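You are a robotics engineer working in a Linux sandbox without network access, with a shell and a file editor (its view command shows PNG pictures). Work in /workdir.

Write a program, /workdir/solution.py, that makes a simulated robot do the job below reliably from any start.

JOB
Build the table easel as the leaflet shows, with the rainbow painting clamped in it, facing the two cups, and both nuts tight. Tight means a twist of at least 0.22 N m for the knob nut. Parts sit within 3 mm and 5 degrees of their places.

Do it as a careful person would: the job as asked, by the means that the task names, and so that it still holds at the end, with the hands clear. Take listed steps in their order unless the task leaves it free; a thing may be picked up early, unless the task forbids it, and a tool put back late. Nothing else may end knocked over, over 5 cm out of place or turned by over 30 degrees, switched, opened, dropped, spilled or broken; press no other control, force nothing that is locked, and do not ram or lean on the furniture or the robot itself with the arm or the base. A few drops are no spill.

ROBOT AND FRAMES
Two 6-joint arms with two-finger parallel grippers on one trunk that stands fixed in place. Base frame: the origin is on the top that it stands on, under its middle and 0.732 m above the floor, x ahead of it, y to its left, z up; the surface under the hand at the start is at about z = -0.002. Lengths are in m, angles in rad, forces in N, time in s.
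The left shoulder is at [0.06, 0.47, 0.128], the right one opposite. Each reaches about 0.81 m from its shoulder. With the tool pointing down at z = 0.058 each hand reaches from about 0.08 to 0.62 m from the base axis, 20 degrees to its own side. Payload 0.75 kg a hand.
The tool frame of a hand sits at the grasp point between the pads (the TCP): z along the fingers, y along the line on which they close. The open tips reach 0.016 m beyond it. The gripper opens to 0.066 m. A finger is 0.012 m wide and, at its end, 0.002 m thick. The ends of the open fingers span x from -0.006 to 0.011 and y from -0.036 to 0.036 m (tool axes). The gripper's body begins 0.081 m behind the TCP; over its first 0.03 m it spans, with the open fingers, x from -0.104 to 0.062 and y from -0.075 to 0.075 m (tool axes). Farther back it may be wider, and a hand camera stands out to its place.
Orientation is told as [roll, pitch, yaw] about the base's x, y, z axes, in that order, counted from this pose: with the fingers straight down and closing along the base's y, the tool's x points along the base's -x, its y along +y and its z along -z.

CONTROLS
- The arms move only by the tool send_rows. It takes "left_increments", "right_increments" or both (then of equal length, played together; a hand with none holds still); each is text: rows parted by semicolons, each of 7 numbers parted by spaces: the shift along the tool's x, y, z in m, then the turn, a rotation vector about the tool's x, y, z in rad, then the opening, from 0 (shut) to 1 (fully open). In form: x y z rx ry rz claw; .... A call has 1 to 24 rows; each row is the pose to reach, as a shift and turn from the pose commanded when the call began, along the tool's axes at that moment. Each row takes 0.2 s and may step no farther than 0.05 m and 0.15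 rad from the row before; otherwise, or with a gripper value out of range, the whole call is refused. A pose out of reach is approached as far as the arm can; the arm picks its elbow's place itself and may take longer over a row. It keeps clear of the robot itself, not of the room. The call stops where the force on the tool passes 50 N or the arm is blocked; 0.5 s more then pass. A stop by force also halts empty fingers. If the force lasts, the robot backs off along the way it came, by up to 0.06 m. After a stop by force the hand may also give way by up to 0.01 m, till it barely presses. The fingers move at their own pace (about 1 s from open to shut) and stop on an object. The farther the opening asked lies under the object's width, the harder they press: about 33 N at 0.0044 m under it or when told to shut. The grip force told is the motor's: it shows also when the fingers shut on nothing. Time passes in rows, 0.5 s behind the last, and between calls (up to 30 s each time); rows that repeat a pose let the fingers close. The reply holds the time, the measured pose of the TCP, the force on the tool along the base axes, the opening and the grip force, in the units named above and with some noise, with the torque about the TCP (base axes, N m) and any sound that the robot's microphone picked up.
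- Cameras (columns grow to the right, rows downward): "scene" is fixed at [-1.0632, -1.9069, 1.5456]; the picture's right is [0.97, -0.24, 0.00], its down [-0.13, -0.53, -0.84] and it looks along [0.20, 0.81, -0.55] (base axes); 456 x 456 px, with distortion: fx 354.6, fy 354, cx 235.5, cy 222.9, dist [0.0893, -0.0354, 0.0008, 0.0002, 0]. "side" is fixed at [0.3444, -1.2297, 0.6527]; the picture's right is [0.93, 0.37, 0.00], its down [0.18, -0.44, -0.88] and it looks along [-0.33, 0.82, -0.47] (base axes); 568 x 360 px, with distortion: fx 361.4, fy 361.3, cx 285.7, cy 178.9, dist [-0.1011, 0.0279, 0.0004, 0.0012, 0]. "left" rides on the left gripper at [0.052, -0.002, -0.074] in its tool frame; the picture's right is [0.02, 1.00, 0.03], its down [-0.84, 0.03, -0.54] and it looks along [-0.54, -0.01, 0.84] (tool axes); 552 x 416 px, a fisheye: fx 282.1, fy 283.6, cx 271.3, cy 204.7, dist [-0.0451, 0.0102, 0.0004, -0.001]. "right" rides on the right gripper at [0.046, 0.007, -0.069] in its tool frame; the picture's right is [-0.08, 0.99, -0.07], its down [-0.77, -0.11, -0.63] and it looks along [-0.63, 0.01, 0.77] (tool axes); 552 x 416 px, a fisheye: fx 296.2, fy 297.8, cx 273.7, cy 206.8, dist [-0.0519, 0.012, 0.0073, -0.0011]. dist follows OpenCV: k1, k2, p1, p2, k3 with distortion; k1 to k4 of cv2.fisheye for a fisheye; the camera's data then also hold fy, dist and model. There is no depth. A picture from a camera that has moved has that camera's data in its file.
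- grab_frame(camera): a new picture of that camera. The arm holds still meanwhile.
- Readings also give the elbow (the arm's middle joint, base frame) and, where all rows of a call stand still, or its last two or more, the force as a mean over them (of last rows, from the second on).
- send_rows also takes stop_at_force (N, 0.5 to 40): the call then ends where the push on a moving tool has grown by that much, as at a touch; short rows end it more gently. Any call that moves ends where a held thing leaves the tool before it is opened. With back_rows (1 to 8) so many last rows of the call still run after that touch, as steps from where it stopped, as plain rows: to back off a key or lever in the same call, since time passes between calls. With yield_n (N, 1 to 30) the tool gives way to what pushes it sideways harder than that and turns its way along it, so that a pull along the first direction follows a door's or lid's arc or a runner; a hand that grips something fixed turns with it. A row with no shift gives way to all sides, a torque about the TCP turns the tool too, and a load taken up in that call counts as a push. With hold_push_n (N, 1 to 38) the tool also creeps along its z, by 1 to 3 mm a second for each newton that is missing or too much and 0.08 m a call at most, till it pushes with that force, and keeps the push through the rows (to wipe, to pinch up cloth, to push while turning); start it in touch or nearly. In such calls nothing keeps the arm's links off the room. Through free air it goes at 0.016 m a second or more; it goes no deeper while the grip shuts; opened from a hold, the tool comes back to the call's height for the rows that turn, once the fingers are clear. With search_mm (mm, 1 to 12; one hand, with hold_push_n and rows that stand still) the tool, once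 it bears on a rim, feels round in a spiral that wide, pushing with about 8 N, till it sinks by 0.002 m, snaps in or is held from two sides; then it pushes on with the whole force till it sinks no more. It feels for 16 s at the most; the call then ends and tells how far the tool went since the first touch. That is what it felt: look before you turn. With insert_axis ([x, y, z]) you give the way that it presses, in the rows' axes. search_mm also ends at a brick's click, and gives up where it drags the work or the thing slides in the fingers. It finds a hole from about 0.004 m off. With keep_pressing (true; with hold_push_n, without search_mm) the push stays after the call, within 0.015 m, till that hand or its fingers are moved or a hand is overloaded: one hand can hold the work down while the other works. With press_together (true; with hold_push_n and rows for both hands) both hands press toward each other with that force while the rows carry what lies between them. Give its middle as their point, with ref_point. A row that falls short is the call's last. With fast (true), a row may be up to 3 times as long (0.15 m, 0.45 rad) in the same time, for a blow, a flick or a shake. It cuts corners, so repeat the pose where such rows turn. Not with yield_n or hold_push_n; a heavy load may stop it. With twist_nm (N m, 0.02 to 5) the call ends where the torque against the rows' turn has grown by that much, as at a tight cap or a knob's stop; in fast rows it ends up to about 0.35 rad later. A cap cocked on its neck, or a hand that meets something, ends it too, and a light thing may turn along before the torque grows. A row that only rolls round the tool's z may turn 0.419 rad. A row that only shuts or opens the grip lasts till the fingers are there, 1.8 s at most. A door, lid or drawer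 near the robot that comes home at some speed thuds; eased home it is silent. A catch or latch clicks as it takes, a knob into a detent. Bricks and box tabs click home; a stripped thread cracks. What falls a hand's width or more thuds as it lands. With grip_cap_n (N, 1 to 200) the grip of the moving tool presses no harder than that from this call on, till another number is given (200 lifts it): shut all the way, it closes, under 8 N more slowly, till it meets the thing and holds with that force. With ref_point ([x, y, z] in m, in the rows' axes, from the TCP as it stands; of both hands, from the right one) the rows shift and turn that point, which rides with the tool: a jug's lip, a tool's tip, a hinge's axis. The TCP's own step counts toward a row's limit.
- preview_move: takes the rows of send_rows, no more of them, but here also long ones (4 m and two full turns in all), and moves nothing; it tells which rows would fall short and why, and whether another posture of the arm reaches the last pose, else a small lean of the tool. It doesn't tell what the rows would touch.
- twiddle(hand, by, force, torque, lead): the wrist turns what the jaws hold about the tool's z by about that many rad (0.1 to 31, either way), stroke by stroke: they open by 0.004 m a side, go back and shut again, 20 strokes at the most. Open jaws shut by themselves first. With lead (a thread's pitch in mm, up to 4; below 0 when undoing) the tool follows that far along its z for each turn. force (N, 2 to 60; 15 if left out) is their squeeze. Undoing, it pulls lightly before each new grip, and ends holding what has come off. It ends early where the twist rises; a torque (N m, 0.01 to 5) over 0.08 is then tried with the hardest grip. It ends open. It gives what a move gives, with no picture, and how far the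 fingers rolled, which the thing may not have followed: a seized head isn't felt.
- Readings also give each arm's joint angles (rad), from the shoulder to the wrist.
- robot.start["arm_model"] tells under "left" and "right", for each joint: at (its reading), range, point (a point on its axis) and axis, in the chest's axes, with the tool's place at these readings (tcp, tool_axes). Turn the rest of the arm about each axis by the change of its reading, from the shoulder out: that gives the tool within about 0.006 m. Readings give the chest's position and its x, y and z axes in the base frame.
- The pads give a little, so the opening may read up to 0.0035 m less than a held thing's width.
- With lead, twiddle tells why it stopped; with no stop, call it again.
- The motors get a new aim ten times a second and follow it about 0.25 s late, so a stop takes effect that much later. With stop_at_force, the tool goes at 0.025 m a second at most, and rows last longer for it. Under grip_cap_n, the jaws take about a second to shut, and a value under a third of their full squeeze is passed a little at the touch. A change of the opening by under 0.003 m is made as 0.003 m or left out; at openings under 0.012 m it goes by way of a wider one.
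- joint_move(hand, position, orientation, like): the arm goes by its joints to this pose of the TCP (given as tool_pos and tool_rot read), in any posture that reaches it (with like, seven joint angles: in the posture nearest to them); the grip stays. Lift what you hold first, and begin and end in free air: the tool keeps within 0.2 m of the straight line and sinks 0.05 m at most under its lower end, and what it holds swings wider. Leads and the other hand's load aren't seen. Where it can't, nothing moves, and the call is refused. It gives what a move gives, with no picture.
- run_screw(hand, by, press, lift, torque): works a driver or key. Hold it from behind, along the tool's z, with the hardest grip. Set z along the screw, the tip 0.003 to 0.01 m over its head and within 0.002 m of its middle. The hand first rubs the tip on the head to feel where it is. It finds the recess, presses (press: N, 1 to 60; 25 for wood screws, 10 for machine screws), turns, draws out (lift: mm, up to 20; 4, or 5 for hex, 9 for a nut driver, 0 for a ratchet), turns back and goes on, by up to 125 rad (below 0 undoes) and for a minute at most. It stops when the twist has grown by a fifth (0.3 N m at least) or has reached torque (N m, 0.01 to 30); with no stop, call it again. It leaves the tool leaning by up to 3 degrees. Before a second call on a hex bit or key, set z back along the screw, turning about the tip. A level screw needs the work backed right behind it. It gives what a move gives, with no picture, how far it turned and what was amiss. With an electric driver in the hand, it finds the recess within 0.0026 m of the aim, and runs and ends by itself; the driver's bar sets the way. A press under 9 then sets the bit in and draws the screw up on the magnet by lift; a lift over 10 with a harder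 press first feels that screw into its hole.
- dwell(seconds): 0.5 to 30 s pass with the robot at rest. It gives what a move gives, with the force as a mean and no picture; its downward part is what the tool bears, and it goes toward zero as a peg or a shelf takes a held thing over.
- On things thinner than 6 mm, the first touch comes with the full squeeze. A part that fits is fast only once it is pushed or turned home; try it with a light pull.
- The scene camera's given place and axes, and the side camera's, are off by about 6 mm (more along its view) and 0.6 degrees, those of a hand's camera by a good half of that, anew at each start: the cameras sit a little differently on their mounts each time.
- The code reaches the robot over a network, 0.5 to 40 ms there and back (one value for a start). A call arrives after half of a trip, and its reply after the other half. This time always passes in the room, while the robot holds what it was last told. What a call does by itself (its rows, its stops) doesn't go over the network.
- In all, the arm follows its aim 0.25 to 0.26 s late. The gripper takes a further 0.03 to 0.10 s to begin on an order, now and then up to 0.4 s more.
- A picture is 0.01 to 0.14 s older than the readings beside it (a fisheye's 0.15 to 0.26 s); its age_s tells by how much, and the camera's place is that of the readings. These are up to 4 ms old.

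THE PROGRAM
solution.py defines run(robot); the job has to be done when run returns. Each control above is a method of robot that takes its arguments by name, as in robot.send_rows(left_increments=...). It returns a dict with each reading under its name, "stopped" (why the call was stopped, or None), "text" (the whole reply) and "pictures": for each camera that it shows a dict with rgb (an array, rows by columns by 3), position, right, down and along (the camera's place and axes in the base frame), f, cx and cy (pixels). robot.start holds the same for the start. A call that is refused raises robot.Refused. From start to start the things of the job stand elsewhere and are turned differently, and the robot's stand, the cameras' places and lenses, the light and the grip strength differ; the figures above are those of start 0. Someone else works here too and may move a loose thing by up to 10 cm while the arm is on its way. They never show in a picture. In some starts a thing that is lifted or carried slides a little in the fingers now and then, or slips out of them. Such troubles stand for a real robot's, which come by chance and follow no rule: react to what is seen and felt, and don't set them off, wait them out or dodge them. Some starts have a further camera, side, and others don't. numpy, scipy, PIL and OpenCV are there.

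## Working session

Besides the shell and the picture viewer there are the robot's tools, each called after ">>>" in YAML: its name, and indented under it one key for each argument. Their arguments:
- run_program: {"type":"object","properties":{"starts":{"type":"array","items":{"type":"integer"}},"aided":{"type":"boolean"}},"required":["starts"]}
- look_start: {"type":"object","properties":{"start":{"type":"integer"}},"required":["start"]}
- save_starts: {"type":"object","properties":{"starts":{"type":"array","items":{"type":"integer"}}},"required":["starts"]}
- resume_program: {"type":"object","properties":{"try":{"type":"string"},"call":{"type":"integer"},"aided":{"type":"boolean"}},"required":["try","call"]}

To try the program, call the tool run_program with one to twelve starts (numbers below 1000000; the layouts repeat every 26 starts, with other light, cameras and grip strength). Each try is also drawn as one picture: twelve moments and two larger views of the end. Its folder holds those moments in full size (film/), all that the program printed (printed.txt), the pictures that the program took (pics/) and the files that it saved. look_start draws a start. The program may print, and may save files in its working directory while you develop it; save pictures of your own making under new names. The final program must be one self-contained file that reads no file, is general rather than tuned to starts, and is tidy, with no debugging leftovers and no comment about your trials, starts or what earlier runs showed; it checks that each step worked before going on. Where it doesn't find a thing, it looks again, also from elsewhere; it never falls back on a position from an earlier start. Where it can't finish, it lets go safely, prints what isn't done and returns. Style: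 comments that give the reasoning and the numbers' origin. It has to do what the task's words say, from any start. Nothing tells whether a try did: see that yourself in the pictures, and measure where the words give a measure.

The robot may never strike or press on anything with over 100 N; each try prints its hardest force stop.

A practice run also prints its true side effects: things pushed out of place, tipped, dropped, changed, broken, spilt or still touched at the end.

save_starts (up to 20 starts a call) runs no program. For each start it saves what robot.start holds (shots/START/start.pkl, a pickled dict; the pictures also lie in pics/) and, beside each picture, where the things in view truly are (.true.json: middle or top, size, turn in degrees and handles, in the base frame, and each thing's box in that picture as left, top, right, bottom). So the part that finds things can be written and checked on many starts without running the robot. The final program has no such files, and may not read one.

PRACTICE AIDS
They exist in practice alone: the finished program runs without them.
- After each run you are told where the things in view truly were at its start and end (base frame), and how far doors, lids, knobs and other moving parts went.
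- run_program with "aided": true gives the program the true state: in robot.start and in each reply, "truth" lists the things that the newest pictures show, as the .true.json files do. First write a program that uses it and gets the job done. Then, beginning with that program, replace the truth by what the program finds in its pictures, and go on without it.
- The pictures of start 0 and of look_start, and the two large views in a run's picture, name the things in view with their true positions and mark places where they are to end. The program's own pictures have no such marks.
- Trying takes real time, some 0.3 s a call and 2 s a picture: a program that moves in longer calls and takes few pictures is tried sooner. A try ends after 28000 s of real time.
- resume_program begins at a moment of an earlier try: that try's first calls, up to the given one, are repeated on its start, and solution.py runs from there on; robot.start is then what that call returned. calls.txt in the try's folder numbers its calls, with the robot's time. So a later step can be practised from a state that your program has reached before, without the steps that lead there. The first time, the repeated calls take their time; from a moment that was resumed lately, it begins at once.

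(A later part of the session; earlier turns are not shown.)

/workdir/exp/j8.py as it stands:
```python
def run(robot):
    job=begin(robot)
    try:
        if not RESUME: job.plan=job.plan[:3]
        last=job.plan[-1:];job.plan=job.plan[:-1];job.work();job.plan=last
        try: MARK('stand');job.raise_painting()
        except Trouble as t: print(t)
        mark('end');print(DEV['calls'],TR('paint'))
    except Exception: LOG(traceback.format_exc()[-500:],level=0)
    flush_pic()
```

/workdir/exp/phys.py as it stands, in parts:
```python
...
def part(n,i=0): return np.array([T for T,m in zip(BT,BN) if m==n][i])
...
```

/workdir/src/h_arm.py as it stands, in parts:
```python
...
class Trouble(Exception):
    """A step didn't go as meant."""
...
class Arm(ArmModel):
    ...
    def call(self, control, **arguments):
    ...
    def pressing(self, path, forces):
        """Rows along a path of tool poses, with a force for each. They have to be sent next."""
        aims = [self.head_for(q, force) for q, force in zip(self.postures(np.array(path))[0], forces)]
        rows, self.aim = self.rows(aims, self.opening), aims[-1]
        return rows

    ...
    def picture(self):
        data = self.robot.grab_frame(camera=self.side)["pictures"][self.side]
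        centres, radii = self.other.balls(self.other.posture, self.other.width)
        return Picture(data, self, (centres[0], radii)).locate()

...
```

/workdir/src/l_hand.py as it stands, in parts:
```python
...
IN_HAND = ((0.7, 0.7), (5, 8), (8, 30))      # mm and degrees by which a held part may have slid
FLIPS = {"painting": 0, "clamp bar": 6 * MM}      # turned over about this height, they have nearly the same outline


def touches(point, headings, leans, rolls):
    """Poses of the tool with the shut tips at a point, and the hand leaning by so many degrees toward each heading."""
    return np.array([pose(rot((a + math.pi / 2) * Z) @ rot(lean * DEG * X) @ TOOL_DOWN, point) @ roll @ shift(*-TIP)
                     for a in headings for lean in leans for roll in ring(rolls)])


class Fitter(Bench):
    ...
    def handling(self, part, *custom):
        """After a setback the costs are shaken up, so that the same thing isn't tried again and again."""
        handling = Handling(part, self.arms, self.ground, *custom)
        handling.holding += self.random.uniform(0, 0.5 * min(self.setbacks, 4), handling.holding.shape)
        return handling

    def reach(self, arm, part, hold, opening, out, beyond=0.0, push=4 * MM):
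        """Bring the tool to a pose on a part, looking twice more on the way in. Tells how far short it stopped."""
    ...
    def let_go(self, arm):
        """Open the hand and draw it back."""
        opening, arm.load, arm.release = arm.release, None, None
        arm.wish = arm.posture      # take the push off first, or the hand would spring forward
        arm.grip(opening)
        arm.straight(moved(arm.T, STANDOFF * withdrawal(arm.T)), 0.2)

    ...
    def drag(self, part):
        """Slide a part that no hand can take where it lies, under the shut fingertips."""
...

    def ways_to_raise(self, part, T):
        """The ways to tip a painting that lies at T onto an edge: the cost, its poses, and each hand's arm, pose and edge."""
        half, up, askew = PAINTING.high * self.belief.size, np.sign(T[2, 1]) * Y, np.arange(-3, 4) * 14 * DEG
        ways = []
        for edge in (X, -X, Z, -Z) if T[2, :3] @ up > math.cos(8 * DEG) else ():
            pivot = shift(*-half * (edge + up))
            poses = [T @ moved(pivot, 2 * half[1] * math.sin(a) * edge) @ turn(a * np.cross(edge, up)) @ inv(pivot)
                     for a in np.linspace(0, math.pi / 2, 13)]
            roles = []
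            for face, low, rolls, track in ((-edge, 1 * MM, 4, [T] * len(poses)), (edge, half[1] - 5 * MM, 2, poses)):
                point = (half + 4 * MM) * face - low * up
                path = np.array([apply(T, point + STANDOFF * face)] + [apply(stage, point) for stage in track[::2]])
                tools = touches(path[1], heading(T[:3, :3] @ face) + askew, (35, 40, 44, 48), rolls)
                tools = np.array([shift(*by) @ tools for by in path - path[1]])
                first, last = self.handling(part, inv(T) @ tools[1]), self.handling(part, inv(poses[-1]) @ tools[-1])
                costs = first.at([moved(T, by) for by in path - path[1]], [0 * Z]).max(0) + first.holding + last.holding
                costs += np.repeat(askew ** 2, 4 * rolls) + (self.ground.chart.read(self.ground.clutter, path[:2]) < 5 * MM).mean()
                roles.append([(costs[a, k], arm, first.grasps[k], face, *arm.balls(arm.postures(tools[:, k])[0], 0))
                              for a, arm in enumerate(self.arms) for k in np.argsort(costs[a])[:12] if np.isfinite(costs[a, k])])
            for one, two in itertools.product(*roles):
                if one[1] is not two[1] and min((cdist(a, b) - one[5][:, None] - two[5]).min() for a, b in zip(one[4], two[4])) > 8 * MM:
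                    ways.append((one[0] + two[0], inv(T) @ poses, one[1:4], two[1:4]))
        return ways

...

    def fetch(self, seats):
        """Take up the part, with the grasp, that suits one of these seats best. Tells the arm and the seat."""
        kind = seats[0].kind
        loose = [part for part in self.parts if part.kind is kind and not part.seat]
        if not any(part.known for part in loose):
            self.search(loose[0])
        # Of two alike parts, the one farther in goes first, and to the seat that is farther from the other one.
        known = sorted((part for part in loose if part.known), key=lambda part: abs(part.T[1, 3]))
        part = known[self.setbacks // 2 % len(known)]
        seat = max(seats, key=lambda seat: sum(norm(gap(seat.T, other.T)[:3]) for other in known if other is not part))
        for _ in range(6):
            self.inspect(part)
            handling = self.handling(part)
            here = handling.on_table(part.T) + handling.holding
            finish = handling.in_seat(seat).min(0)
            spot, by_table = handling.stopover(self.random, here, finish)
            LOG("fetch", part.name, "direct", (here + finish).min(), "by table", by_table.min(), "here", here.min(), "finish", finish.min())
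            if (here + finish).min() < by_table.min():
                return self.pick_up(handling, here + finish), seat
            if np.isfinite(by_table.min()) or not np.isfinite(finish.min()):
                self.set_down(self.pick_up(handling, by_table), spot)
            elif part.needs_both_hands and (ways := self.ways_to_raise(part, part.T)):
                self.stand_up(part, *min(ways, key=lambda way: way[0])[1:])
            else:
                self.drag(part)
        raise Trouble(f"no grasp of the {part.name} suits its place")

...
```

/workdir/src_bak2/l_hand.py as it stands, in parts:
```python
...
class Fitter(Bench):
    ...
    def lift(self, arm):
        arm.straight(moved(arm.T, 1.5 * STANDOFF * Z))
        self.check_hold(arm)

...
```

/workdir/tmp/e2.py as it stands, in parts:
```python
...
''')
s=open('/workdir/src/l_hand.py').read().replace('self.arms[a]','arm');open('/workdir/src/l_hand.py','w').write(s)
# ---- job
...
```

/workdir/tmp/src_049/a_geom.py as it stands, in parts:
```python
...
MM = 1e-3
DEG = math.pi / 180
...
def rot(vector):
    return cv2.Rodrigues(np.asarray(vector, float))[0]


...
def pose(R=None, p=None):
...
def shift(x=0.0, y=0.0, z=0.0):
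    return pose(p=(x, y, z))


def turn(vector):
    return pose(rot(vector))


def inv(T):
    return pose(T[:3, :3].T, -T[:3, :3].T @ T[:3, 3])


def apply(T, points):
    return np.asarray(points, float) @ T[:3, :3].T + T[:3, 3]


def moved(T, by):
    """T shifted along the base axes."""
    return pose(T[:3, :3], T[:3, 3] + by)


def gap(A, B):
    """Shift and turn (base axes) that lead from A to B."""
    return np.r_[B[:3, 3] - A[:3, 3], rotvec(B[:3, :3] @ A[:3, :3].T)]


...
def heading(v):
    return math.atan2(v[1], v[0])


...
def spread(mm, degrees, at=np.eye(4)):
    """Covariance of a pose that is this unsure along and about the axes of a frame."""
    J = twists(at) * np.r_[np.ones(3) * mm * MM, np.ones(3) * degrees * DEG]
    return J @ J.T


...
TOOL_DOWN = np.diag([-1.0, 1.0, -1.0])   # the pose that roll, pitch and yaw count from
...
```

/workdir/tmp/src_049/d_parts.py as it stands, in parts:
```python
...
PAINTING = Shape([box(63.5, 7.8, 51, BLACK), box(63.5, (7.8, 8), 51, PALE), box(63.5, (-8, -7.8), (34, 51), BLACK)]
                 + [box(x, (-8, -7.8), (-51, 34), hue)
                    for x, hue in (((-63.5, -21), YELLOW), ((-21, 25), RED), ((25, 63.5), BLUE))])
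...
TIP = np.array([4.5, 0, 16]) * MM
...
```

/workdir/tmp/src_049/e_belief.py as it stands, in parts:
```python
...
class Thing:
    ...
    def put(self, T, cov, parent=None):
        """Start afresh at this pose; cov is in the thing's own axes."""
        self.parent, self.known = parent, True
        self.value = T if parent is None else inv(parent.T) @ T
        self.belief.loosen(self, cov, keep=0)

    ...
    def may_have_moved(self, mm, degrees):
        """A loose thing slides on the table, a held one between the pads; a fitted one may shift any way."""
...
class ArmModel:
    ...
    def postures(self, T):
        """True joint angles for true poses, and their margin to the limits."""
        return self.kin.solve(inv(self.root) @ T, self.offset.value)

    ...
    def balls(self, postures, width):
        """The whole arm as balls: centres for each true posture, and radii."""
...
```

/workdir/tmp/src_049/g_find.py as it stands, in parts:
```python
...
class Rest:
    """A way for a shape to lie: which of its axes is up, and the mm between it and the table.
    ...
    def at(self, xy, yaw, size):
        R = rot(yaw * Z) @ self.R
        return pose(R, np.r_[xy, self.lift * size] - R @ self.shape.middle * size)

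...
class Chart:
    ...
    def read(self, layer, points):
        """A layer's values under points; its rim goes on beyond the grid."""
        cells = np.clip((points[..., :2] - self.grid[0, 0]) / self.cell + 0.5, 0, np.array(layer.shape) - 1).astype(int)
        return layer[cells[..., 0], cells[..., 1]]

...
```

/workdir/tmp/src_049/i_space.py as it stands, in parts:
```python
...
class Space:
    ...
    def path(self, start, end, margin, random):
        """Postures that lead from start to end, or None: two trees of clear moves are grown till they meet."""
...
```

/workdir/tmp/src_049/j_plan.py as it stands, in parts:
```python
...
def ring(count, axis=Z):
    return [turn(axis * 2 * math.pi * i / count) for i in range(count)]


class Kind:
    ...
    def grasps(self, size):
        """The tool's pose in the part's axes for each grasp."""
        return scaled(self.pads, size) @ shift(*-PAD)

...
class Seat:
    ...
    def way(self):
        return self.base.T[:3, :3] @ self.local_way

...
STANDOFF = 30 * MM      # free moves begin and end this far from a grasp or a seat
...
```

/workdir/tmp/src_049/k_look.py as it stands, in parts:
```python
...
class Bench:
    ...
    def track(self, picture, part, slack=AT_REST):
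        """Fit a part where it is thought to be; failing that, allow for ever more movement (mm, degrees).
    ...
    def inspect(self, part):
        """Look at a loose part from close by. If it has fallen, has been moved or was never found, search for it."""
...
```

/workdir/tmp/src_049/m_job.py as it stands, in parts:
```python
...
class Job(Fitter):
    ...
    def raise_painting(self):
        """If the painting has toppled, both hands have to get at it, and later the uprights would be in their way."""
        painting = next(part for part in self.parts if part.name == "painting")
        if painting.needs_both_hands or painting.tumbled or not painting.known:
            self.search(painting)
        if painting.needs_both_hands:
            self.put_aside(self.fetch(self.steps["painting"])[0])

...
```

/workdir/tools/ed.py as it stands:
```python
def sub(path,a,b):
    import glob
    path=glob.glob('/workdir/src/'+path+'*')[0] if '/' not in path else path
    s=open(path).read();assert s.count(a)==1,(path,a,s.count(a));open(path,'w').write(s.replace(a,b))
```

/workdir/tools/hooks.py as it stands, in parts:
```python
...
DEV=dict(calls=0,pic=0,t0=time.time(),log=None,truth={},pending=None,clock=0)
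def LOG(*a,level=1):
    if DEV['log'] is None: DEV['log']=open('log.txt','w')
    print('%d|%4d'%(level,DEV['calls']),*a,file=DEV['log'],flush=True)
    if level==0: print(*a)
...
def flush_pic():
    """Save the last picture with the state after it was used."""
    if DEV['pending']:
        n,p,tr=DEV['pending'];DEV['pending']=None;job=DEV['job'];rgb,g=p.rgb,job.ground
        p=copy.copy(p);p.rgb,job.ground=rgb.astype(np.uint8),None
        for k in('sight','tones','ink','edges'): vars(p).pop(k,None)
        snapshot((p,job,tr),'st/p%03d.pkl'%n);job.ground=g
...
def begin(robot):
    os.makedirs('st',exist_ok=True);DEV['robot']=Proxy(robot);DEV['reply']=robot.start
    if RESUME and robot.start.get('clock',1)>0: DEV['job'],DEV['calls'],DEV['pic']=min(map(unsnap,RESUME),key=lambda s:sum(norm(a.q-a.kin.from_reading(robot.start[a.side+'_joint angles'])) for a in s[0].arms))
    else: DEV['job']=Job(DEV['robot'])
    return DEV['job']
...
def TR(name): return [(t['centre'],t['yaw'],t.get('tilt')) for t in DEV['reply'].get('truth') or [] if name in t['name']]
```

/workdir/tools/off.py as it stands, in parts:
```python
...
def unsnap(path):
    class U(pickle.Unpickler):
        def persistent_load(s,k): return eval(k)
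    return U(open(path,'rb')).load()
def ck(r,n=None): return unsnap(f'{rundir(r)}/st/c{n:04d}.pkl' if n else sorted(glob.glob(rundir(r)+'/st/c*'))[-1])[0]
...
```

View /workdir/tmp/a.png

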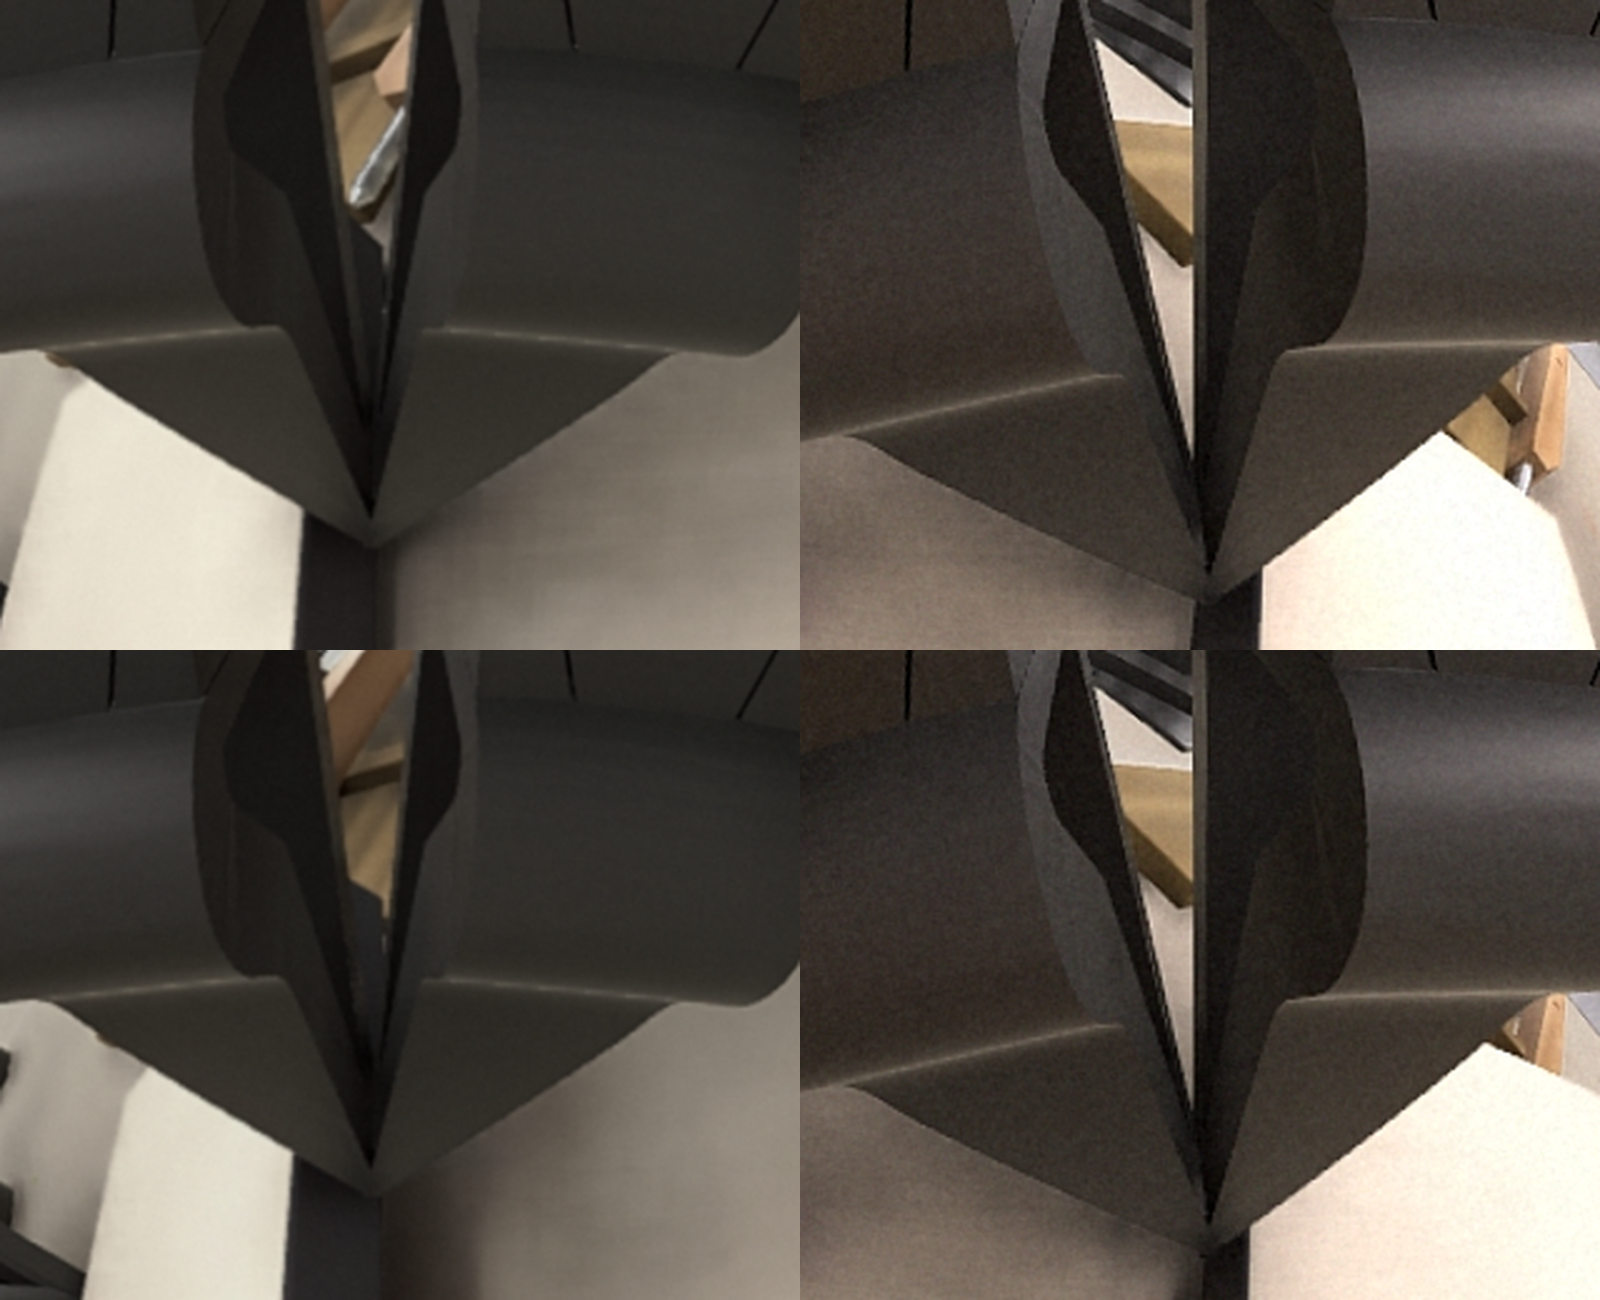

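```bash
cd /workdir && tools/py - <<'EOF'
from off import *
import glob,re
for d in sorted(glob.glob('runs/04[4-9]_*')+glob.glob('runs/050_*')):
    L=open(d+'/log.txt').read().split('\n') if os.path.exists(d+'/log.txt') else []
    for i,l in enumerate(L):
        if ' drag ' in l and 'painting' in l:
            v=[float(x) for x in re.findall(r'-?\d+\.\d*',l.split('painting')[1])]
            ps=[int(x.split()[-2]) for x in L[i:i+200] if ' PIC ' in x][:3]
            try:
                out=[]
                for n in ps[1:3]:
                    p,job,tr=unsnap(d+'/st/p%03d.pkl'%n)
                    out.append(([t for t in tr if 'paint' in t['name']][0],[a for a in job.arms if a.side in l][0].T))
                mv=(np.array(out[1][0]['centre'])-out[0][0]['centre'])[:2]*1e3
                T=out[0][1]
                print(d[5:],'want',np.round(v[-6:-4]),'got',mv.round(),'tilt',out[0][0].get('tilt'),'lean x,y',np.round(np.degrees(np.arcsin(T[2,:2]))))
            except Exception as e: pass
EOF
```

```text
045_start124 want [-41. -14.] got [-34.  -9.] tilt 90 lean x,y [-0. 10.]
048_start112 want [ -83. -173.] got [ -69. -114.] tilt 86 lean x,y [10. -0.]
048_start112 want [-47. -68.] got [0. 0.] tilt 90 lean x,y [ 0. 10.]
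048_start112 want [-47. -67.] got [-42. -65.] tilt 90 lean x,y [ 0. 10.]
048_start112 want [-12.  25.] got [-4. 22.] tilt 90 lean x,y [-10.   0.]
048_start112 want [-12.  18.] got [-6. 12.] tilt 90 lean x,y [-10.  -0.]
048_start112 want [-2.  5.] got [-2.  5.] tilt 90 lean x,y [ 0. 10.]
048_start112 want [-2. -2.] got [-1. -1.] tilt 90 lean x,y [10. -0.]
048_start112 want [-12.  38.] got [-3. 32.] tilt 90 lean x,y [-0. 10.]
048_start112 want [-7.  8.] got [1. 5.] tilt 90 lean x,y [10.  0.]
048_start112 want [-7.  3.] got [-3. -2.] tilt 90 lean x,y [  0. -10.]
048_start112 want [-12.  18.] got [-8. 17.] tilt 90 lean x,y [10. -0.]
048_start112 want [2. 0.] got [ 3. -2.] tilt 90 lean x,y [  0. -10.]
048_start124 want [-181.  -82.] got [-178.  -82.] tilt 90 lean x,y [  0. -10.]
048_start20 want [ -77. -147.] got [ -71. -143.] tilt 90 lean x,y [ 0. 10.]
048_start20 want [ -12. -117.] got [  -8. -112.] tilt 90 lean x,y [ 0. 10.]
048_start20 want [-17.  43.] got [-13.  44.] tilt 90 lean x,y [  0. -10.]
048_start20 want [-2. -1.] got [0. 0.] tilt 90 lean x,y [ 0. 10.]
048_start20 want [-7. -2.] got [-4. -2.] tilt 90 lean x,y [ -0. -10.]
048_start20 want [-12.  22.] got [-13.  25.] tilt 90 lean x,y [10.  0.]
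048_start20 want [ 3. -2.] got [1. 0.] tilt 90 lean x,y [  0. -10.]
048_start20 want [ 3. -2.] got [0. 0.] tilt 90 lean x,y [-10.  -0.]
048_start20 want [ 3. -4.] got [ 3. -5.] tilt 90 lean x,y [  0. -10.]
048_start20 want [3. 2.] got [0. 1.] tilt 90 lean x,y [ 0. 10.]
048_start20 want [-2.  1.] got [-1. -1.] tilt 90 lean x,y [  0. -10.]
048_start20 want [3. 2.] got [1. 1.] tilt 90 lean x,y [ -0. -10.]
048_start20 want [-2.  3.] got [-1.  1.] tilt 90 lean x,y [-10.   0.]
048_start20 want [ 3. -3.] got [ 3. -3.] tilt 90 lean x,y [  0. -10.]
048_start20 want [-2.  4.] got [-1.  0.] tilt 90 lean x,y [-10.  -0.]
048_start20 want [-2.  3.] got [-1.  1.] tilt 90 lean x,y [ 0. 10.]
048_start20 want [-2.  3.] got [-1.  0.] tilt 90 lean x,y [ -0. -10.]
048_start20 want [2. 2.] got [1. 3.] tilt 90 lean x,y [ -0. -10.]
048_start20 want [-2. -1.] got [ 0. -1.] tilt 90 lean x,y [  0. -10.]
048_start20 want [-2. -0.] got [ 3. -4.] tilt 90 lean x,y [ 0. 10.]
048_start20 want [3. 2.] got [0. 1.] tilt 90 lean x,y [-10.  -0.]
048_start20 want [-2.  8.] got [1. 4.] tilt 90 lean x,y [ 0. 10.]
048_start20 want [-2. -1.] got [0. 1.] tilt 90 lean x,y [10.  0.]
048_start20 want [-2.  3.] got [1. 1.] tilt 90 lean x,y [10. -0.]
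048_start20 want [ 3. -3.] got [0. 0.] tilt 90 lean x,y [ -0. -10.]
048_start20 want [-8. -4.] got [-10.  -5.] tilt 90 lean x,y [10. -0.]
048_start20 want [3. 3.] got [ 1. -1.] tilt 90 lean x,y [ 0. 10.]
048_start20 want [3. 3.] got [4. 2.] tilt 90 lean x,y [  0. -10.]
048_start20 want [-2.  1.] got [0. 1.] tilt 90 lean x,y [  0. -10.]
048_start20 want [3. 3.] got [0. 0.] tilt 90 lean x,y [-10.  -0.]
048_start20 want [-2. -0.] got [1. 3.] tilt 90 lean x,y [10.  0.]
048_start20 want [-2. -3.] got [ 1. -2.] tilt 90 lean x,y [ -0. -10.]
048_start20 want [ 3. -1.] got [ 2. -1.] tilt 90 lean x,y [ 0. 10.]
048_start20 want [-2.  3.] got [0. 2.] tilt 90 lean x,y [  0. -10.]
048_start20 want [ 3. -2.] got [ 1. -4.] tilt 90 lean x,y [10.  0.]
048_start20 want [-2.  2.] got [0. 0.] tilt 90 lean x,y [-10.  -1.]
048_start20 want [-2.  8.] got [2. 7.] tilt 90 lean x,y [  0. -10.]
048_start20 want [ 3. -5.] got [ 3. -6.] tilt 90 lean x,y [-10.  -0.]
048_start20 want [-2.  0.] got [0. 1.] tilt 90 lean x,y [10. -0.]
048_start20 want [-2.  1.] got [-1.  0.] tilt 90 lean x,y [-10.  -0.]
048_start20 want [-2.  0.] got [2. 0.] tilt 90 lean x,y [  0. -10.]
048_start20 want [-2.  0.] got [-1.  0.] tilt 90 lean x,y [-10.   0.]
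048_start20 want [-2.  3.] got [0. 2.] tilt 90 lean x,y [-0. 10.]
049_start112 want [-130. -198.] got [ -95. -154.] tilt 86 lean x,y [-0. 10.]
049_start114 want [  34. -195.] got [ 15. -15.] tilt 72 lean x,y [-28.   0.]
049_start114 want [-2.  2.] got [-2.  3.] tilt 80 lean x,y [-0. 10.]
049_start114 want [-4.  4.] got [1. 0.] tilt 80 lean x,y [-0. 10.]
049_start114 want [-2.  2.] got [0. 0.] tilt 80 lean x,y [-10.  -0.]
049_start124 want [-191.  -77.] got [-186.  -80.] tilt 90 lean x,y [  0. -10.]
049_start20 want [-150.  -77.] got [-143.  -74.] tilt 90 lean x,y [  0. -10.]
050_start112 want [-127. -193.] got [-53. -79.] tilt 86 lean x,y [-0. 10.]
050_start112 want [ -87. -163.] got [ -80. -160.] tilt 87 lean x,y [-10.   0.]
050_start114 want [  34. -195.] got [ 14. -16.] tilt 72 lean x,y [-28.   0.]
050_start114 want [ 15. -50.] got [ 14. -37.] tilt 80 lean x,y [-10.   0.]
050_start124 want [-204.  -92.] got [-192.  -86.] tilt 90 lean x,y [ 0. 10.]
050_start20 want [-167.  -82.] got [-160.  -78.] tilt 90 lean x,y [10.  0.]
050_start20 want [-86.  -6.] got [-78.  -5.] tilt 90 lean x,y [-0. 10.]
050_start36 want [  10. -214.] got [ 0. -2.] tilt 70 lean x,y [ -0. -28.]
050_start8 want [-155. -211.] got [-139. -185.] tilt 86 lean x,y [-10.  -0.]
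```

```bash
cd /workdir && cat > tmp/e.py <<'EOF'
from ed import sub
s=open('src/l_hand.py').read()
a=s.index('    def ways_to_raise');b=s.index('    def fetch')
s=s[:a]+'''    def ways_to_push(self, part, poses, face, low, opening, rolls):
        """The cheapest ways to keep a fingertip on a side of the painting, so far below its middle, through these poses."""
        T, askew = poses[0], np.arange(-3, 4) * 14 * DEG
        point = PAINTING.high * self.belief.size * face - low * T[2, :3]
        path = np.array([apply(T, point + (4 * MM + STANDOFF) * face)] + [apply(stage, point + 4 * MM * face) for stage in poses[::2]])
        tools = touches(path[1], heading(T[:3, :3] @ face) + askew, (30, 37, 43, 48), rolls, opening)
        tools = np.array([shift(*by) @ tools for by in path - path[1]])
        first, last = self.handling(part, inv(T) @ tools[1], opening), self.handling(part, inv(poses[-1]) @ tools[-1], opening)
        costs = first.at([moved(T, by) for by in path - path[1]], [0 * Z]).max(0) + first.holding + last.holding
        costs += np.repeat(askew ** 2, 4 * rolls) + (self.ground.chart.read(self.ground.clutter, path[:2]) < 5 * MM).mean()
        return [Push(costs[a, k], arm, first.grasps[k], opening, point, face, *arm.balls(arm.postures(tools[:, k])[0], opening))
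                for a, arm in enumerate(self.arms) for k in np.argsort(costs[a])[:12] if np.isfinite(costs[a, k])]

    def ways_to_raise(self, part, T):
        """The ways to tip a painting that lies at T onto an edge: its poses, and the two hands' pushes."""
        half, up = PAINTING.high * self.belief.size, np.sign(T[2, 1]) * Y
        ways = []
        for edge in (X, -X, Z, -Z) if T[2, :3] @ up > math.cos(8 * DEG) else ():
            pivot = shift(*-half * (edge + up))
            poses = np.array([T @ moved(pivot, 2 * half[1] * math.sin(a) * edge) @ turn(a * np.cross(edge, up)) @ inv(pivot)
                              for a in np.linspace(0, math.pi / 2, 13)])
            stops = self.ways_to_push(part, [T] * len(poses), -edge, 1 * MM, 0.0, 4)
            lifts = self.ways_to_push(part, poses, edge, 1 * MM, 44 * MM, 2)
            ways += [(poses, stop, lift) for stop in stops for lift in lifts if stop.arm is not lift.arm
                     and min((cdist(a, b) - stop.radii[:, None] - lift.radii).min() for a, b in zip(stop.balls, lift.balls)) > 8 * MM]
        return sorted(ways, key=lambda way: way[1].cost + way[2].cost)

    def stand_up(self, part, poses, stop, lift):
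        """Tip a lying painting onto an edge with both hands, since it is wider than a hand opens.

        The shut tips of one stand behind that edge as a stop. The other presses the painting against them
        with the pad of its lower finger, and lifts the opposite edge by friction.
        """
        poses = inv(part.T) @ poses
        for push in (stop, lift):
            LOG("stand up", push.arm.side, push.face, (part.T @ push.hold)[:3, 2:].T.ravel())
            self.reach(push.arm, part, push.hold, push.opening, part.T[:3, :3] @ push.face, 4 * MM)
        poses = part.T @ np.r_[[poses[0]] * 3, poses]      # three rows to build up the squeeze
        path = [moved(part.T @ lift.hold, apply(T, lift.point) - apply(part.T, lift.point + 4 * MM * lift.face)) for T in poses]
        # Less of the weight is left to lift as it rises, and too hard a push on its top would topple it.
        squeeze = np.interp(range(len(poses)), [0, 2, len(poses)], [2.5, 8, 1.5])[:, None] * (poses[:, :3, :3] @ lift.face)
        part.put(poses[-1], spread(6, 5))
        part.tumbled, yielded = True, np.eye(4)
        for some in (slice(-3), slice(-3, None)):
            stop.arm.call("send_rows", **stop.arm.pressing([stop.arm.sent for _ in path[some]], squeeze[some] * [1, 1, 0]),
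                          **lift.arm.pressing(yielded @ path[some], -squeeze[some]))
            yielded = shift(*gap(stop.arm.sent, stop.arm.T)[:2])      # the top has to end over where the foot has got to
            LOG("  tip", *[(gap(push.arm.sent, push.arm.T)[:3] * 1e3).round() for push in (stop, lift)], TR('paint'))
        self.let_go(stop.arm)
        self.let_go(lift.arm)

'''+s[b:]
open('src/l_hand.py','w').write(s)
sub('l_','''def touches(point, headings, leans, rolls):
    """Poses of the tool with the shut tips at a point, and the hand leaning by so many degrees toward each heading."""
    return np.array([pose(rot((a + math.pi / 2) * Z) @ rot(lean * DEG * X) @ TOOL_DOWN, point) @ roll @ shift(*-TIP)
                     for a in headings for lean in leans for roll in ring(rolls)])
''','''def touches(point, headings, leans, rolls, opening=0.0):
    """Poses of the tool with its lower fingertip at a point, and the hand leaning by so many degrees toward each heading."""
    tips = [pose(rot((a + math.pi / 2) * Z) @ rot(lean * DEG * X) @ TOOL_DOWN, point) @ roll
            for a in headings for lean in leans for roll in ring(rolls)]
    return np.array([T @ shift(*np.sign(T[2, 1]) * opening / 2 * Y - TIP) for T in tips])
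''')
sub('l_','''they have nearly the same outline
''','''they have nearly the same outline
Push = namedtuple("Push", "cost arm hold opening point face balls radii")
''')
sub('l_','self.stand_up(part, *min(ways, key=lambda way: way[0])[1:])','self.stand_up(part, *ways[0])')
EOF
tools/py tmp/e.py; sed -n 1,45p src/a_geom.py
```

```text
import copy
import itertools
import math
from functools import cached_property, lru_cache, partial

import cv2
import numpy as np
from scipy import ndimage
from scipy.spatial import ConvexHull
from scipy.spatial.distance import cdist
from scipy.spatial.transform import Rotation

# ----------------------------------------------------------------------------
# Poses (4 x 4 matrices)
# ----------------------------------------------------------------------------

X, Y, Z = np.eye(3)
MM = 1e-3
DEG = math.pi / 180


def unit(v):
    v = np.asarray(v, float)
    return v / np.maximum(np.linalg.norm(v, axis=-1, keepdims=True), 1e-12)


def norm(v):
    return float(np.linalg.norm(v))


def rot(vector):
    return cv2.Rodrigues(np.asarray(vector, float))[0]


def rots(vectors):
    return Rotation.from_rotvec(vectors).as_matrix()


def rotvec(R):
    return Rotation.from_matrix(R[:3, :3]).as_rotvec()


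def pose(R=None, p=None):
    T = np.eye(4)
    if R is not None:
```

```bash
cd /workdir && cat > tmp/e.py <<'EOF'
from ed import sub
sub('a_','import math\n','import math\nfrom collections import namedtuple\n')
EOF
tools/py tmp/e.py; tools/res "050_start20:145" exp/j8.py; cat > tmp/t.py <<'EOF'
from off import *
import off,time
off.LOG=lambda *a,**k:0
for r,c in [('048_start112',351),('048_start124',216),('048_start20',115),('048_start10',83),('048_start114',83),('048_start36',76)]:
    job=ck(r,c);job.setbacks=0;part=[p for p in job.parts if p.name=='painting'][0]
    job.reach=job.let_go=lambda *a,**k:0
    for a in job.arms: a.straight=lambda *a:0
    for i in range(4):
        w=job.ways_to_raise(part,part.T)
        if w:
            print(r,i,len(w),[(round(h.cost,2),h.arm.side,(part.T@h.hold)[:3,2]) for h in w[0][1:]]);break
        job.drag(part)
        part.put(Rest(PAINTING,Y).at(part.T[:2,3],heading(part.T[:3,0]),job.belief.size),spread(1,1))
EOF
tools/py tmp/t.py
```

```text
2749 lines
048_start112 1 91 [(np.float64(0.34), 'right', array([-0.13,  0.67, -0.73])), (np.float64(0.47), 'left', array([ 0.12, -0.59, -0.8 ]))]
048_start124 1 49 [(np.float64(0.72), 'right', array([-0.49,  0.56, -0.67])), (np.float64(0.6), 'left', array([ 0.17, -0.72, -0.67]))]
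048_start20 1 56 [(np.float64(0.52), 'left', array([ 0.11, -0.67, -0.73])), (np.float64(0.63), 'right', array([ 0.05,  0.6 , -0.8 ]))]
048_start10 0 104 [(np.float64(0.38), 'right', array([ 0.14,  0.67, -0.73])), (np.float64(0.22), 'left', array([ 0.03, -0.74, -0.67]))]
048_start114 1 42 [(np.float64(0.35), 'right', array([ 0.01,  0.6 , -0.8 ])), (np.float64(0.39), 'left', array([-0.2 , -0.72, -0.67]))]
048_start36 1 30 [(np.float64(0.35), 'right', array([-0.01,  0.6 , -0.8 ])), (np.float64(0.38), 'left', array([-0.16, -0.73, -0.67]))]
```

>>> resume_program:
  try: "050_start20"
  call: 145
  aided: true

```text
start 20: the program ran to its end; ended at 565 s after 226 calls; force stops 0; side effects: the hand isn't clear of ea canvas; picture: runs/052_start20/film.png
truly, at the start (base frame, m): easel base middle [0.328, 0.06, 0.015], turned -67.0 degrees; upright middle [0.292, 0.394, 0.023], turned 167.0 degrees; upright middle [0.362, 0.393, 0.016], turned 125.0 degrees; ledge peg middle [0.228, 0.428, 0.013], turned 169.0 degrees; ledge peg middle [0.213, 0.348, 0.013], turned -11.0 degrees; foot rail middle [0.19, -0.288, 0.005], turned 94.0 degrees; ledge middle [0.302, -0.235, 0.013], turned -92.0 degrees; rainbow painting middle [0.459, 0.259, 0.005], turned -67.0 degrees; clamp bar middle [0.383, -0.237, 0.012], turned -86.0 degrees; head rail middle [0.569, -0.368, 0.003], turned -169.0 degrees; steel cup middle [0.344, -0.456, 0.012], turned -7.0 degrees; steel cup middle [0.206, -0.473, 0.012], turned -163.0 degrees; knob nut middle [0.14, 0.18, 0.004], turned 0.0 degrees; knob nut middle [0.15, 0.011, 0.004], turned -21.0 degrees; clamp rest middle [0.384, -0.217, 0.004], turned -91.0 degrees; leaflet middle [0.561, -0.028, 0.13], turned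 -90.0 degrees
truly, at the end (base frame, m): easel base middle [0.231, 0.004, 0.015], turned -89.0 degrees; upright middle [0.292, 0.394, 0.023], turned -150.0 degrees; upright middle [0.362, 0.391, 0.015], turned 84.0 degrees; ledge peg middle [0.228, 0.428, 0.013], turned 169.0 degrees; ledge peg middle [0.213, 0.348, 0.013], turned -11.0 degrees; foot rail middle [0.19, -0.288, 0.005], turned 94.0 degrees; ledge middle [0.302, -0.235, 0.013], turned -92.0 degrees; rainbow painting middle [0.393, 0.139, 0.047], turned -121.0 degrees; clamp bar middle [0.383, -0.237, 0.012], turned -86.0 degrees; head rail middle [0.57, -0.377, 0.003], turned -173.0 degrees; steel cup middle [0.344, -0.456, 0.012], turned -7.0 degrees; steel cup middle [0.206, -0.473, 0.012], turned -163.0 degrees; slotted block middle [0.542, 0.302, 0.007], turned -65.0 degrees; peg board middle [0.213, 0.347, 0.003], turned -101.0 degrees; upright board middle [0.312, 0.404, 0.005], turned -97.0 degrees; corner block middle [0.306, 0.746, 0.013], turned -75.0 degrees
371 [([0.393, 0.139, 0.047], -121.0, 0)]
```

```bash
cd /workdir; grep -E "  tip|drag|TROUBLE|stand up|take|fetch" runs/052_start20/log.txt | sed -E 's/(\.[0-9]{3})[0-9]+/\1/g; s/ +/ /g' | cut -c3-130
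```

```text
 156 fetch painting direct inf by table inf here inf finish 0.121
 156 drag left painting [ -42.9 -19.47 0. -90.51 -215.66 0. ] [-0.09 -0.15 -0.98]
 229 fetch painting direct inf by table inf here inf finish 0.122
 229 stand up left [1. 0. 0.] [ 0.02 -0.68 -0.73 0.37 0.14 0.02]
 238 stand up right [-1. -0. -0.] [-0.02 0.6 -0.8 0.4 0. 0.03]
 253 tip [ 2. -1. -3.] [-1. -3. 3.] [([0.371, 0.084, 0.059], -88.0, 91)]
 254 tip [ 2. -2. -2.] [-4. -2. -4.] [([0.376, 0.046, 0.005], -85.0, 90)]
 298 fetch painting direct inf by table inf here inf finish 0.123
 298 stand up left [1. 0. 0.] [-0.11 -0.73 -0.67 0.37 0.12 0.02]
 308 stand up right [-1. -0. -0.] [-0.06 0.68 -0.73 0.39 -0.01 0.03]
 325 tip [-2. -2. -5.] [-2. -2. 3.] [([0.373, 0.074, 0.06], -84.0, 90)]
 326 tip [-2. -2. -5.] [-1. -3. 2.] [([0.37, 0.091, 0.06], -86.0, 90)]
 342 fetch painting direct 0.779 by table 4.884 here 0.122 finish 0.123
 342 take right painting [ 0. 0. 40.] [-0.71 0. -0.71] [ 0.71 0. -0.71]
```

```bash
cd /workdir && cat > exp/j9.py <<'EOF'
def stand_up(self, part, poses, stop, lift):
    poses = inv(part.T) @ poses
    for push in (stop, lift):
        LOG("stand up", push.arm.side, push.face, (part.T @ push.hold)[2, :3],level=0)
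        self.reach(push.arm, part, push.hold, push.opening, part.T[:3, :3] @ push.face, 4 * MM)
    poses = part.T @ np.r_[[poses[0]] * 3, poses]
    path = [moved(part.T @ lift.hold, apply(T, lift.point) - apply(part.T, lift.point + 4 * MM * lift.face)) for T in poses]
    squeeze = np.interp(range(len(poses)), [0, 2, len(poses)], [2.5, 8, 1.5])[:, None] * (poses[:, :3, :3] @ lift.face)
    up=np.sign(part.T[2,1])*Y;B=np.array([lift.face,up,np.cross(lift.face,up)]);u=part.T[:3,:3]@lift.face;W=np.array([u,Z])
    tips=[apply(inv(p.hold),p.point+4*MM*p.face) for p in (stop,lift)];P=-PAINTING.high*self.belief.size*(lift.face+up);P0=apply(part.T,P)
    for some in [slice(4)]+[slice(i,i+1) for i in range(4,16)]:
        stop.arm.call("send_rows", **stop.arm.pressing([stop.arm.sent for _ in path[some]], squeeze[some] * [1, 1, 0]),
                      **lift.arm.pressing(path[some], -squeeze[some]))
        F=[(W@DEV['reply'][p.arm.side + '_contact_force']).round() for p in (stop,lift)]
        part.put(poses[some][-1], spread(6, 5));q=self.track(lift.arm.picture(),part)
        LOG((some.stop-4)*7.5,'q',round(q or 0,1),'th',round(math.degrees(math.atan2(*(W@part.T[:3,:3]@lift.face)[::-1]))),'P',(W@(apply(part.T,P)-P0)*1e3).round(),*[(B@apply(inv(part.T)@p.arm.T,t)*1e3).round() for p,t in zip((stop,lift),tips)],*F,level=0)
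    raise Trouble('done')
Fitter.stand_up=stand_up
def run(robot):
    job=begin(robot)
    try: job.raise_painting()
    except Trouble as t: print(t)
    except Exception: LOG(traceback.format_exc()[-500:],level=0)
    flush_pic()
EOF
tools/res "050_start20:145" exp/j9.py; grep -n "def track" -A28 src/k_look.py
```

```text
2763 lines
61:    def track(self, picture, part, slack=AT_REST):
62-        """Fit a part where it is thought to be; failing that, allow for ever more movement (mm, degrees).
63-
64-        Tells how well it fits, or None if the picture shows too little of it.
65-        """
66-        before, best = self.belief.save(), (0, None)
67-        for i, (mm, degrees) in enumerate(slack):
68-            part.may_have_moved(mm, degrees)
69-            fit = Fit(picture, part)
70-            if fit.count < 12 and i == 0:
71-                return None
72-            # The least movement that explains the picture is the likeliest. Gloss and shade can spoil the colours.
73-            quality = fit.quality and fit.quality * (0.4 + 0.6 * fit.colour_match()) - 0.04 * i - 0.1 * max(0, norm(fit.x) - 4)
74-            LOG("  fit", part.name, mm, fit.count, round(quality, 2), round(norm(fit.x), 1), level=2)
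75-            if quality > best[0]:
76-                fit.accept()
77-                best = quality, self.belief.save()
78-            self.belief.restore(before)
79-            if quality > 0.8:
80-                break
81-        if best[0] > 0.5:
82-            self.belief.restore(best[1])
83-        return best[0]
84-
85-    def review(self, picture, but=()):
86-        """Fit the parts nearby: they tell where the camera is. A loose one that is missing is sought round its place."""
87-        for part in self.parts:
88-            if part.known and not part.tumbled and part not in (*but, picture.arm.other.load) and prominence(picture, part.body) > 0.5:
89-                quality = self.track(picture, part, AT_REST[:1 if part.seat else 2])
```

>>> resume_program:
  try: "050_start20"
  call: 145
  aided: true

```text
start 20: the program ran to its end; ended at 408 s after 88 calls; force stops 0; side effects: ea canvas is still touched; picture: runs/053_start20/film.png
truly, at the start (base frame, m): easel base middle [0.328, 0.06, 0.015], turned -67.0 degrees; upright middle [0.292, 0.394, 0.023], turned 167.0 degrees; upright middle [0.362, 0.393, 0.016], turned 125.0 degrees; ledge peg middle [0.228, 0.428, 0.013], turned 169.0 degrees; ledge peg middle [0.213, 0.348, 0.013], turned -11.0 degrees; foot rail middle [0.19, -0.288, 0.005], turned 94.0 degrees; ledge middle [0.302, -0.235, 0.013], turned -92.0 degrees; rainbow painting middle [0.459, 0.259, 0.005], turned -67.0 degrees; clamp bar middle [0.383, -0.237, 0.012], turned -86.0 degrees; head rail middle [0.569, -0.368, 0.003], turned -169.0 degrees; steel cup middle [0.344, -0.456, 0.012], turned -7.0 degrees; steel cup middle [0.206, -0.473, 0.012], turned -163.0 degrees; knob nut middle [0.14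, 0.18, 0.004], turned 0.0 degrees; knob nut middle [0.15, 0.011, 0.004], turned -21.0 degrees; clamp rest middle [0.384, -0.217, 0.004], turned -91.0 degrees; leaflet middle [0.561, -0.028, 0.13], turned -90.0 degrees
truly, at the end (base frame, m): easel base middle [0.23, 0.005, 0.015], turned -88.0 degrees; upright middle [0.292, 0.394, 0.023], turned 6.0 degrees; upright middle [0.363, 0.391, 0.007], turned 82.0 degrees; ledge peg middle [0.228, 0.428, 0.013], turned 169.0 degrees; ledge peg middle [0.213, 0.348, 0.013], turned -11.0 degrees; foot rail middle [0.19, -0.288, 0.005], turned 94.0 degrees; ledge middle [0.302, -0.235, 0.013], turned -92.0 degrees; rainbow painting middle [0.366, 0.101, 0.06], turned -94.0 degrees; clamp bar middle [0.383, -0.237, 0.012], turned -86.0 degrees; head rail middle [0.569, -0.368, 0.003], turned -169.0 degrees; steel cup middle [0.344, -0.456, 0.012], turned -7.0 degrees; steel cup middle [0.206, -0.473, 0.012], turned -163.0 degrees; slotted block middle [0.542, 0.302, 0.007], turned -65.0 degrees; leaflet middle [0.579, -0.072, 0.13], turned -89.0 degrees; peg board middle [0.213, 0.347, 0.003], turned -101.0 degrees; upright board middle [0.312, 0.404, 0.005], turned -97.0 degrees
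stand up left [1. 0. 0.] [ 0.   -0.68 -0.73]
stand up right [-1. -0. -0.] [-0.   0.6 -0.8]
0.0 q 0.8 th 1 P [ 1. -0.] [-63.  -2.  -2.] [62. -3. -2.] [-10.   2.] [6. 1.]
7.5 q 0.8 th 3 P [1. 0.] [-63.  -2.  -2.] [63. -4. -2.] [-13.   3.] [ 9. -4.]
15.0 q 0.8 th 8 P [1. 6.] [-63.  -8.  -2.] [63. -3. -3.] [-12.   2.] [11. -3.]
22.5 q 0.9 th 19 P [3. 1.] [-63.  -2.  -2.] [63. -3. -2.] [-9. -1.] [10. -2.]
30.0 q 0.9 th 22 P [-0.  6.] [-63.  -8.  -3.] [64.  3. -4.] [-9.  0.] [ 8. -1.]
37.5 q 0.9 th 29 P [1. 3.] [-63.  -6.  -1.] [ 64.   9. -10.] [-8. -2.] [10.  0.]
45.0 q 0.9 th 38 P [4. 1.] [-64.  -3.  -0.] [ 64.   9. -11.] [-6. -2.] [11.  2.]
52.5 q 1.0 th 44 P [3. 3.] [-65.  -5.  -4.] [ 64.   8. -11.] [-7. -3.] [10.  4.]
60.0 q 0.9 th 51 P [4. 2.] [-65.  -4.  -4.] [65.  8. -9.] [-6. -4.] [9. 4.]
67.5 q 0.9 th 59 P [5. 3.] [-67.  -3.  -3.] [ 65.   8. -10.] [-4. -3.] [9. 3.]
75.0 q 0.8 th 70 P [14. -3.] [-62.   8.   0.] [67.  9. -8.] [-1. -2.] [9. 1.]
82.5 q 1.0 th 78 P [16. -2.] [-61.   9.  -2.] [ 65.   8. -10.] [-2. -1.] [9. 1.]
90.0 q 0.8 th 83 P [13. -2.] [-59.   7.  -5.] [67.  8. -5.] [-0. -1.] [10. -0.]
done
```

```bash
cd /workdir; cat > exp/j9.py <<'EOF'
def stand_up(self, part, poses, stop, lift):
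    up=np.sign(part.T[2,1])*Y;side=np.cross(lift.face,up);half=PAINTING.high*self.belief.size
    if (part.T[:3,:3]@side)[0]<0: side=-side
    def both(paths,S):
        u=part.T[:3,:3]@lift.face
        stop.arm.call("send_rows", **stop.arm.pressing(paths[0], np.outer(S,u)), **lift.arm.pressing(paths[1], -np.outer(S,u)))
    def say(n): LOG(n,TR('paint'),level=0)
    def come(offs):
        for push,o in zip((stop, lift),offs): self.reach(push.arm, part, moved(push.hold,o*side), push.opening, part.T[:3, :3] @ push.face, 4 * MM)
        return [stop.arm.sent,lift.arm.sent]
    T=come((-0.004,0.028));say('A0')
    both([[t]*4 for t in T],[2,4,6,6]);say('A squeezed')
    both([[moved(t,z*MM*Z) for z in (5,10,15,20,25)] for t in T],[6]*5);say('A up')
    both([[moved(t,z*MM*Z) for z in [25]*15] for t in T],[6]*15);say('A 3s')
    both([[moved(t,z*MM*Z) for z in (20,15,10,5,0,0,0)] for t in T],[6]*5+[3,0]);say('A down')
    self.let_go(stop.arm);self.let_go(lift.arm);part.may_have_moved(5,8);self.inspect(part)
    d=abs(half@side)-14*MM
    T=come((d,d));say('B0')
    both([[t]*4 for t in T],[1,3,4,4]);say('B squeezed')
    pivot=shift(*-half*(side+up));A=np.linspace(0,math.pi/2,13)[1:]
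    by=[apply(part.T@pivot@turn(a*np.cross(side,up))@inv(pivot),d*side)-apply(part.T,d*side) for a in A]
    for k in range(4):
        both([[moved(t,b) for b in by[3*k:3*k+3]] for t in T],[4]*3);say('B%d'%k)
    self.let_go(stop.arm);self.let_go(lift.arm);say('end')
    raise Trouble('done')
Fitter.stand_up=stand_up
def run(robot):
    job=begin(robot)
    try: job.raise_painting()
    except Trouble as t: print(t)
    except Exception: LOG(traceback.format_exc()[-500:],level=0)
    flush_pic()
EOF
tools/res "050_start20:145" exp/j9.py
```

```text
2771 lines
```

>>> resume_program:
  try: "050_start20"
  call: 145
  aided: true

```text
start 20: the program ran to its end; ended at 468 s after 110 calls; force stops 0; side effects: the hand isn't clear of ea canvas; picture: runs/054_start20/film.png
truly, at the start (base frame, m): easel base middle [0.328, 0.06, 0.015], turned -67.0 degrees; upright middle [0.292, 0.394, 0.023], turned 167.0 degrees; upright middle [0.362, 0.393, 0.016], turned 125.0 degrees; ledge peg middle [0.228, 0.428, 0.013], turned 169.0 degrees; ledge peg middle [0.213, 0.348, 0.013], turned -11.0 degrees; foot rail middle [0.19, -0.288, 0.005], turned 94.0 degrees; ledge middle [0.302, -0.235, 0.013], turned -92.0 degrees; rainbow painting middle [0.459, 0.259, 0.005], turned -67.0 degrees; clamp bar middle [0.383, -0.237, 0.012], turned -86.0 degrees; head rail middle [0.569, -0.368, 0.003], turned -169.0 degrees; steel cup middle [0.344, -0.456, 0.012], turned -7.0 degrees; steel cup middle [0.206, -0.473, 0.012], turned -163.0 degrees; knob nut middle [0.14, 0.18, 0.004], turned 0.0 degrees; knob nut middle [0.15, 0.011, 0.004], turned -21.0 degrees; clamp rest middle [0.384, -0.217, 0.004], turned -91.0 degrees; leaflet middle [0.561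, -0.028, 0.13], turned -90.0 degrees
truly, at the end (base frame, m): easel base middle [0.229, 0.004, 0.015], turned -87.0 degrees; upright middle [0.292, 0.394, 0.023], turned 3.0 degrees; upright middle [0.362, 0.392, 0.007], turned 42.0 degrees; ledge peg middle [0.228, 0.428, 0.013], turned 169.0 degrees; ledge peg middle [0.213, 0.348, 0.013], turned -11.0 degrees; foot rail middle [0.19, -0.288, 0.005], turned 94.0 degrees; ledge middle [0.302, -0.235, 0.013], turned -92.0 degrees; rainbow painting middle [0.323, 0.053, 0.048], turned -92.0 degrees; clamp bar middle [0.383, -0.237, 0.012], turned -86.0 degrees; head rail middle [0.569, -0.368, 0.003], turned -169.0 degrees; steel cup middle [0.344, -0.456, 0.012], turned -7.0 degrees; steel cup middle [0.206, -0.473, 0.012], turned -163.0 degrees; knob nut middle [0.14, 0.18, 0.004], turned 0.0 degrees; clamp rest middle [0.384, -0.217, 0.004], turned -91.0 degrees; peg board middle [0.213, 0.347, 0.003], turned -101.0 degrees; leaflet middle [0.581, -0.089, 0.13], turned -88.0 degrees
A0 [([0.379, 0.049, 0.005], -81.0, 90)]
A squeezed [([0.379, 0.05, 0.005], -80.0, 90)]
A up [([0.375, 0.05, 0.02], -79.0, 102)]
A 3s [([0.375, 0.05, 0.021], -79.0, 103)]
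A down [([0.377, 0.05, 0.005], -78.0, 90)]
B0 [([0.377, 0.051, 0.005], -81.0, 90)]
B squeezed [([0.378, 0.052, 0.005], -81.0, 90)]
B0 [([0.369, 0.056, 0.021], -85.0, 109)]
B1 [([0.358, 0.055, 0.037], -88.0, 133)]
B2 [([0.341, 0.051, 0.047], -90.0, 158)]
B3 [([0.32, 0.046, 0.048], -90.0, 176)]
end [([0.323, 0.053, 0.048], -92.0, 179)]
done
```

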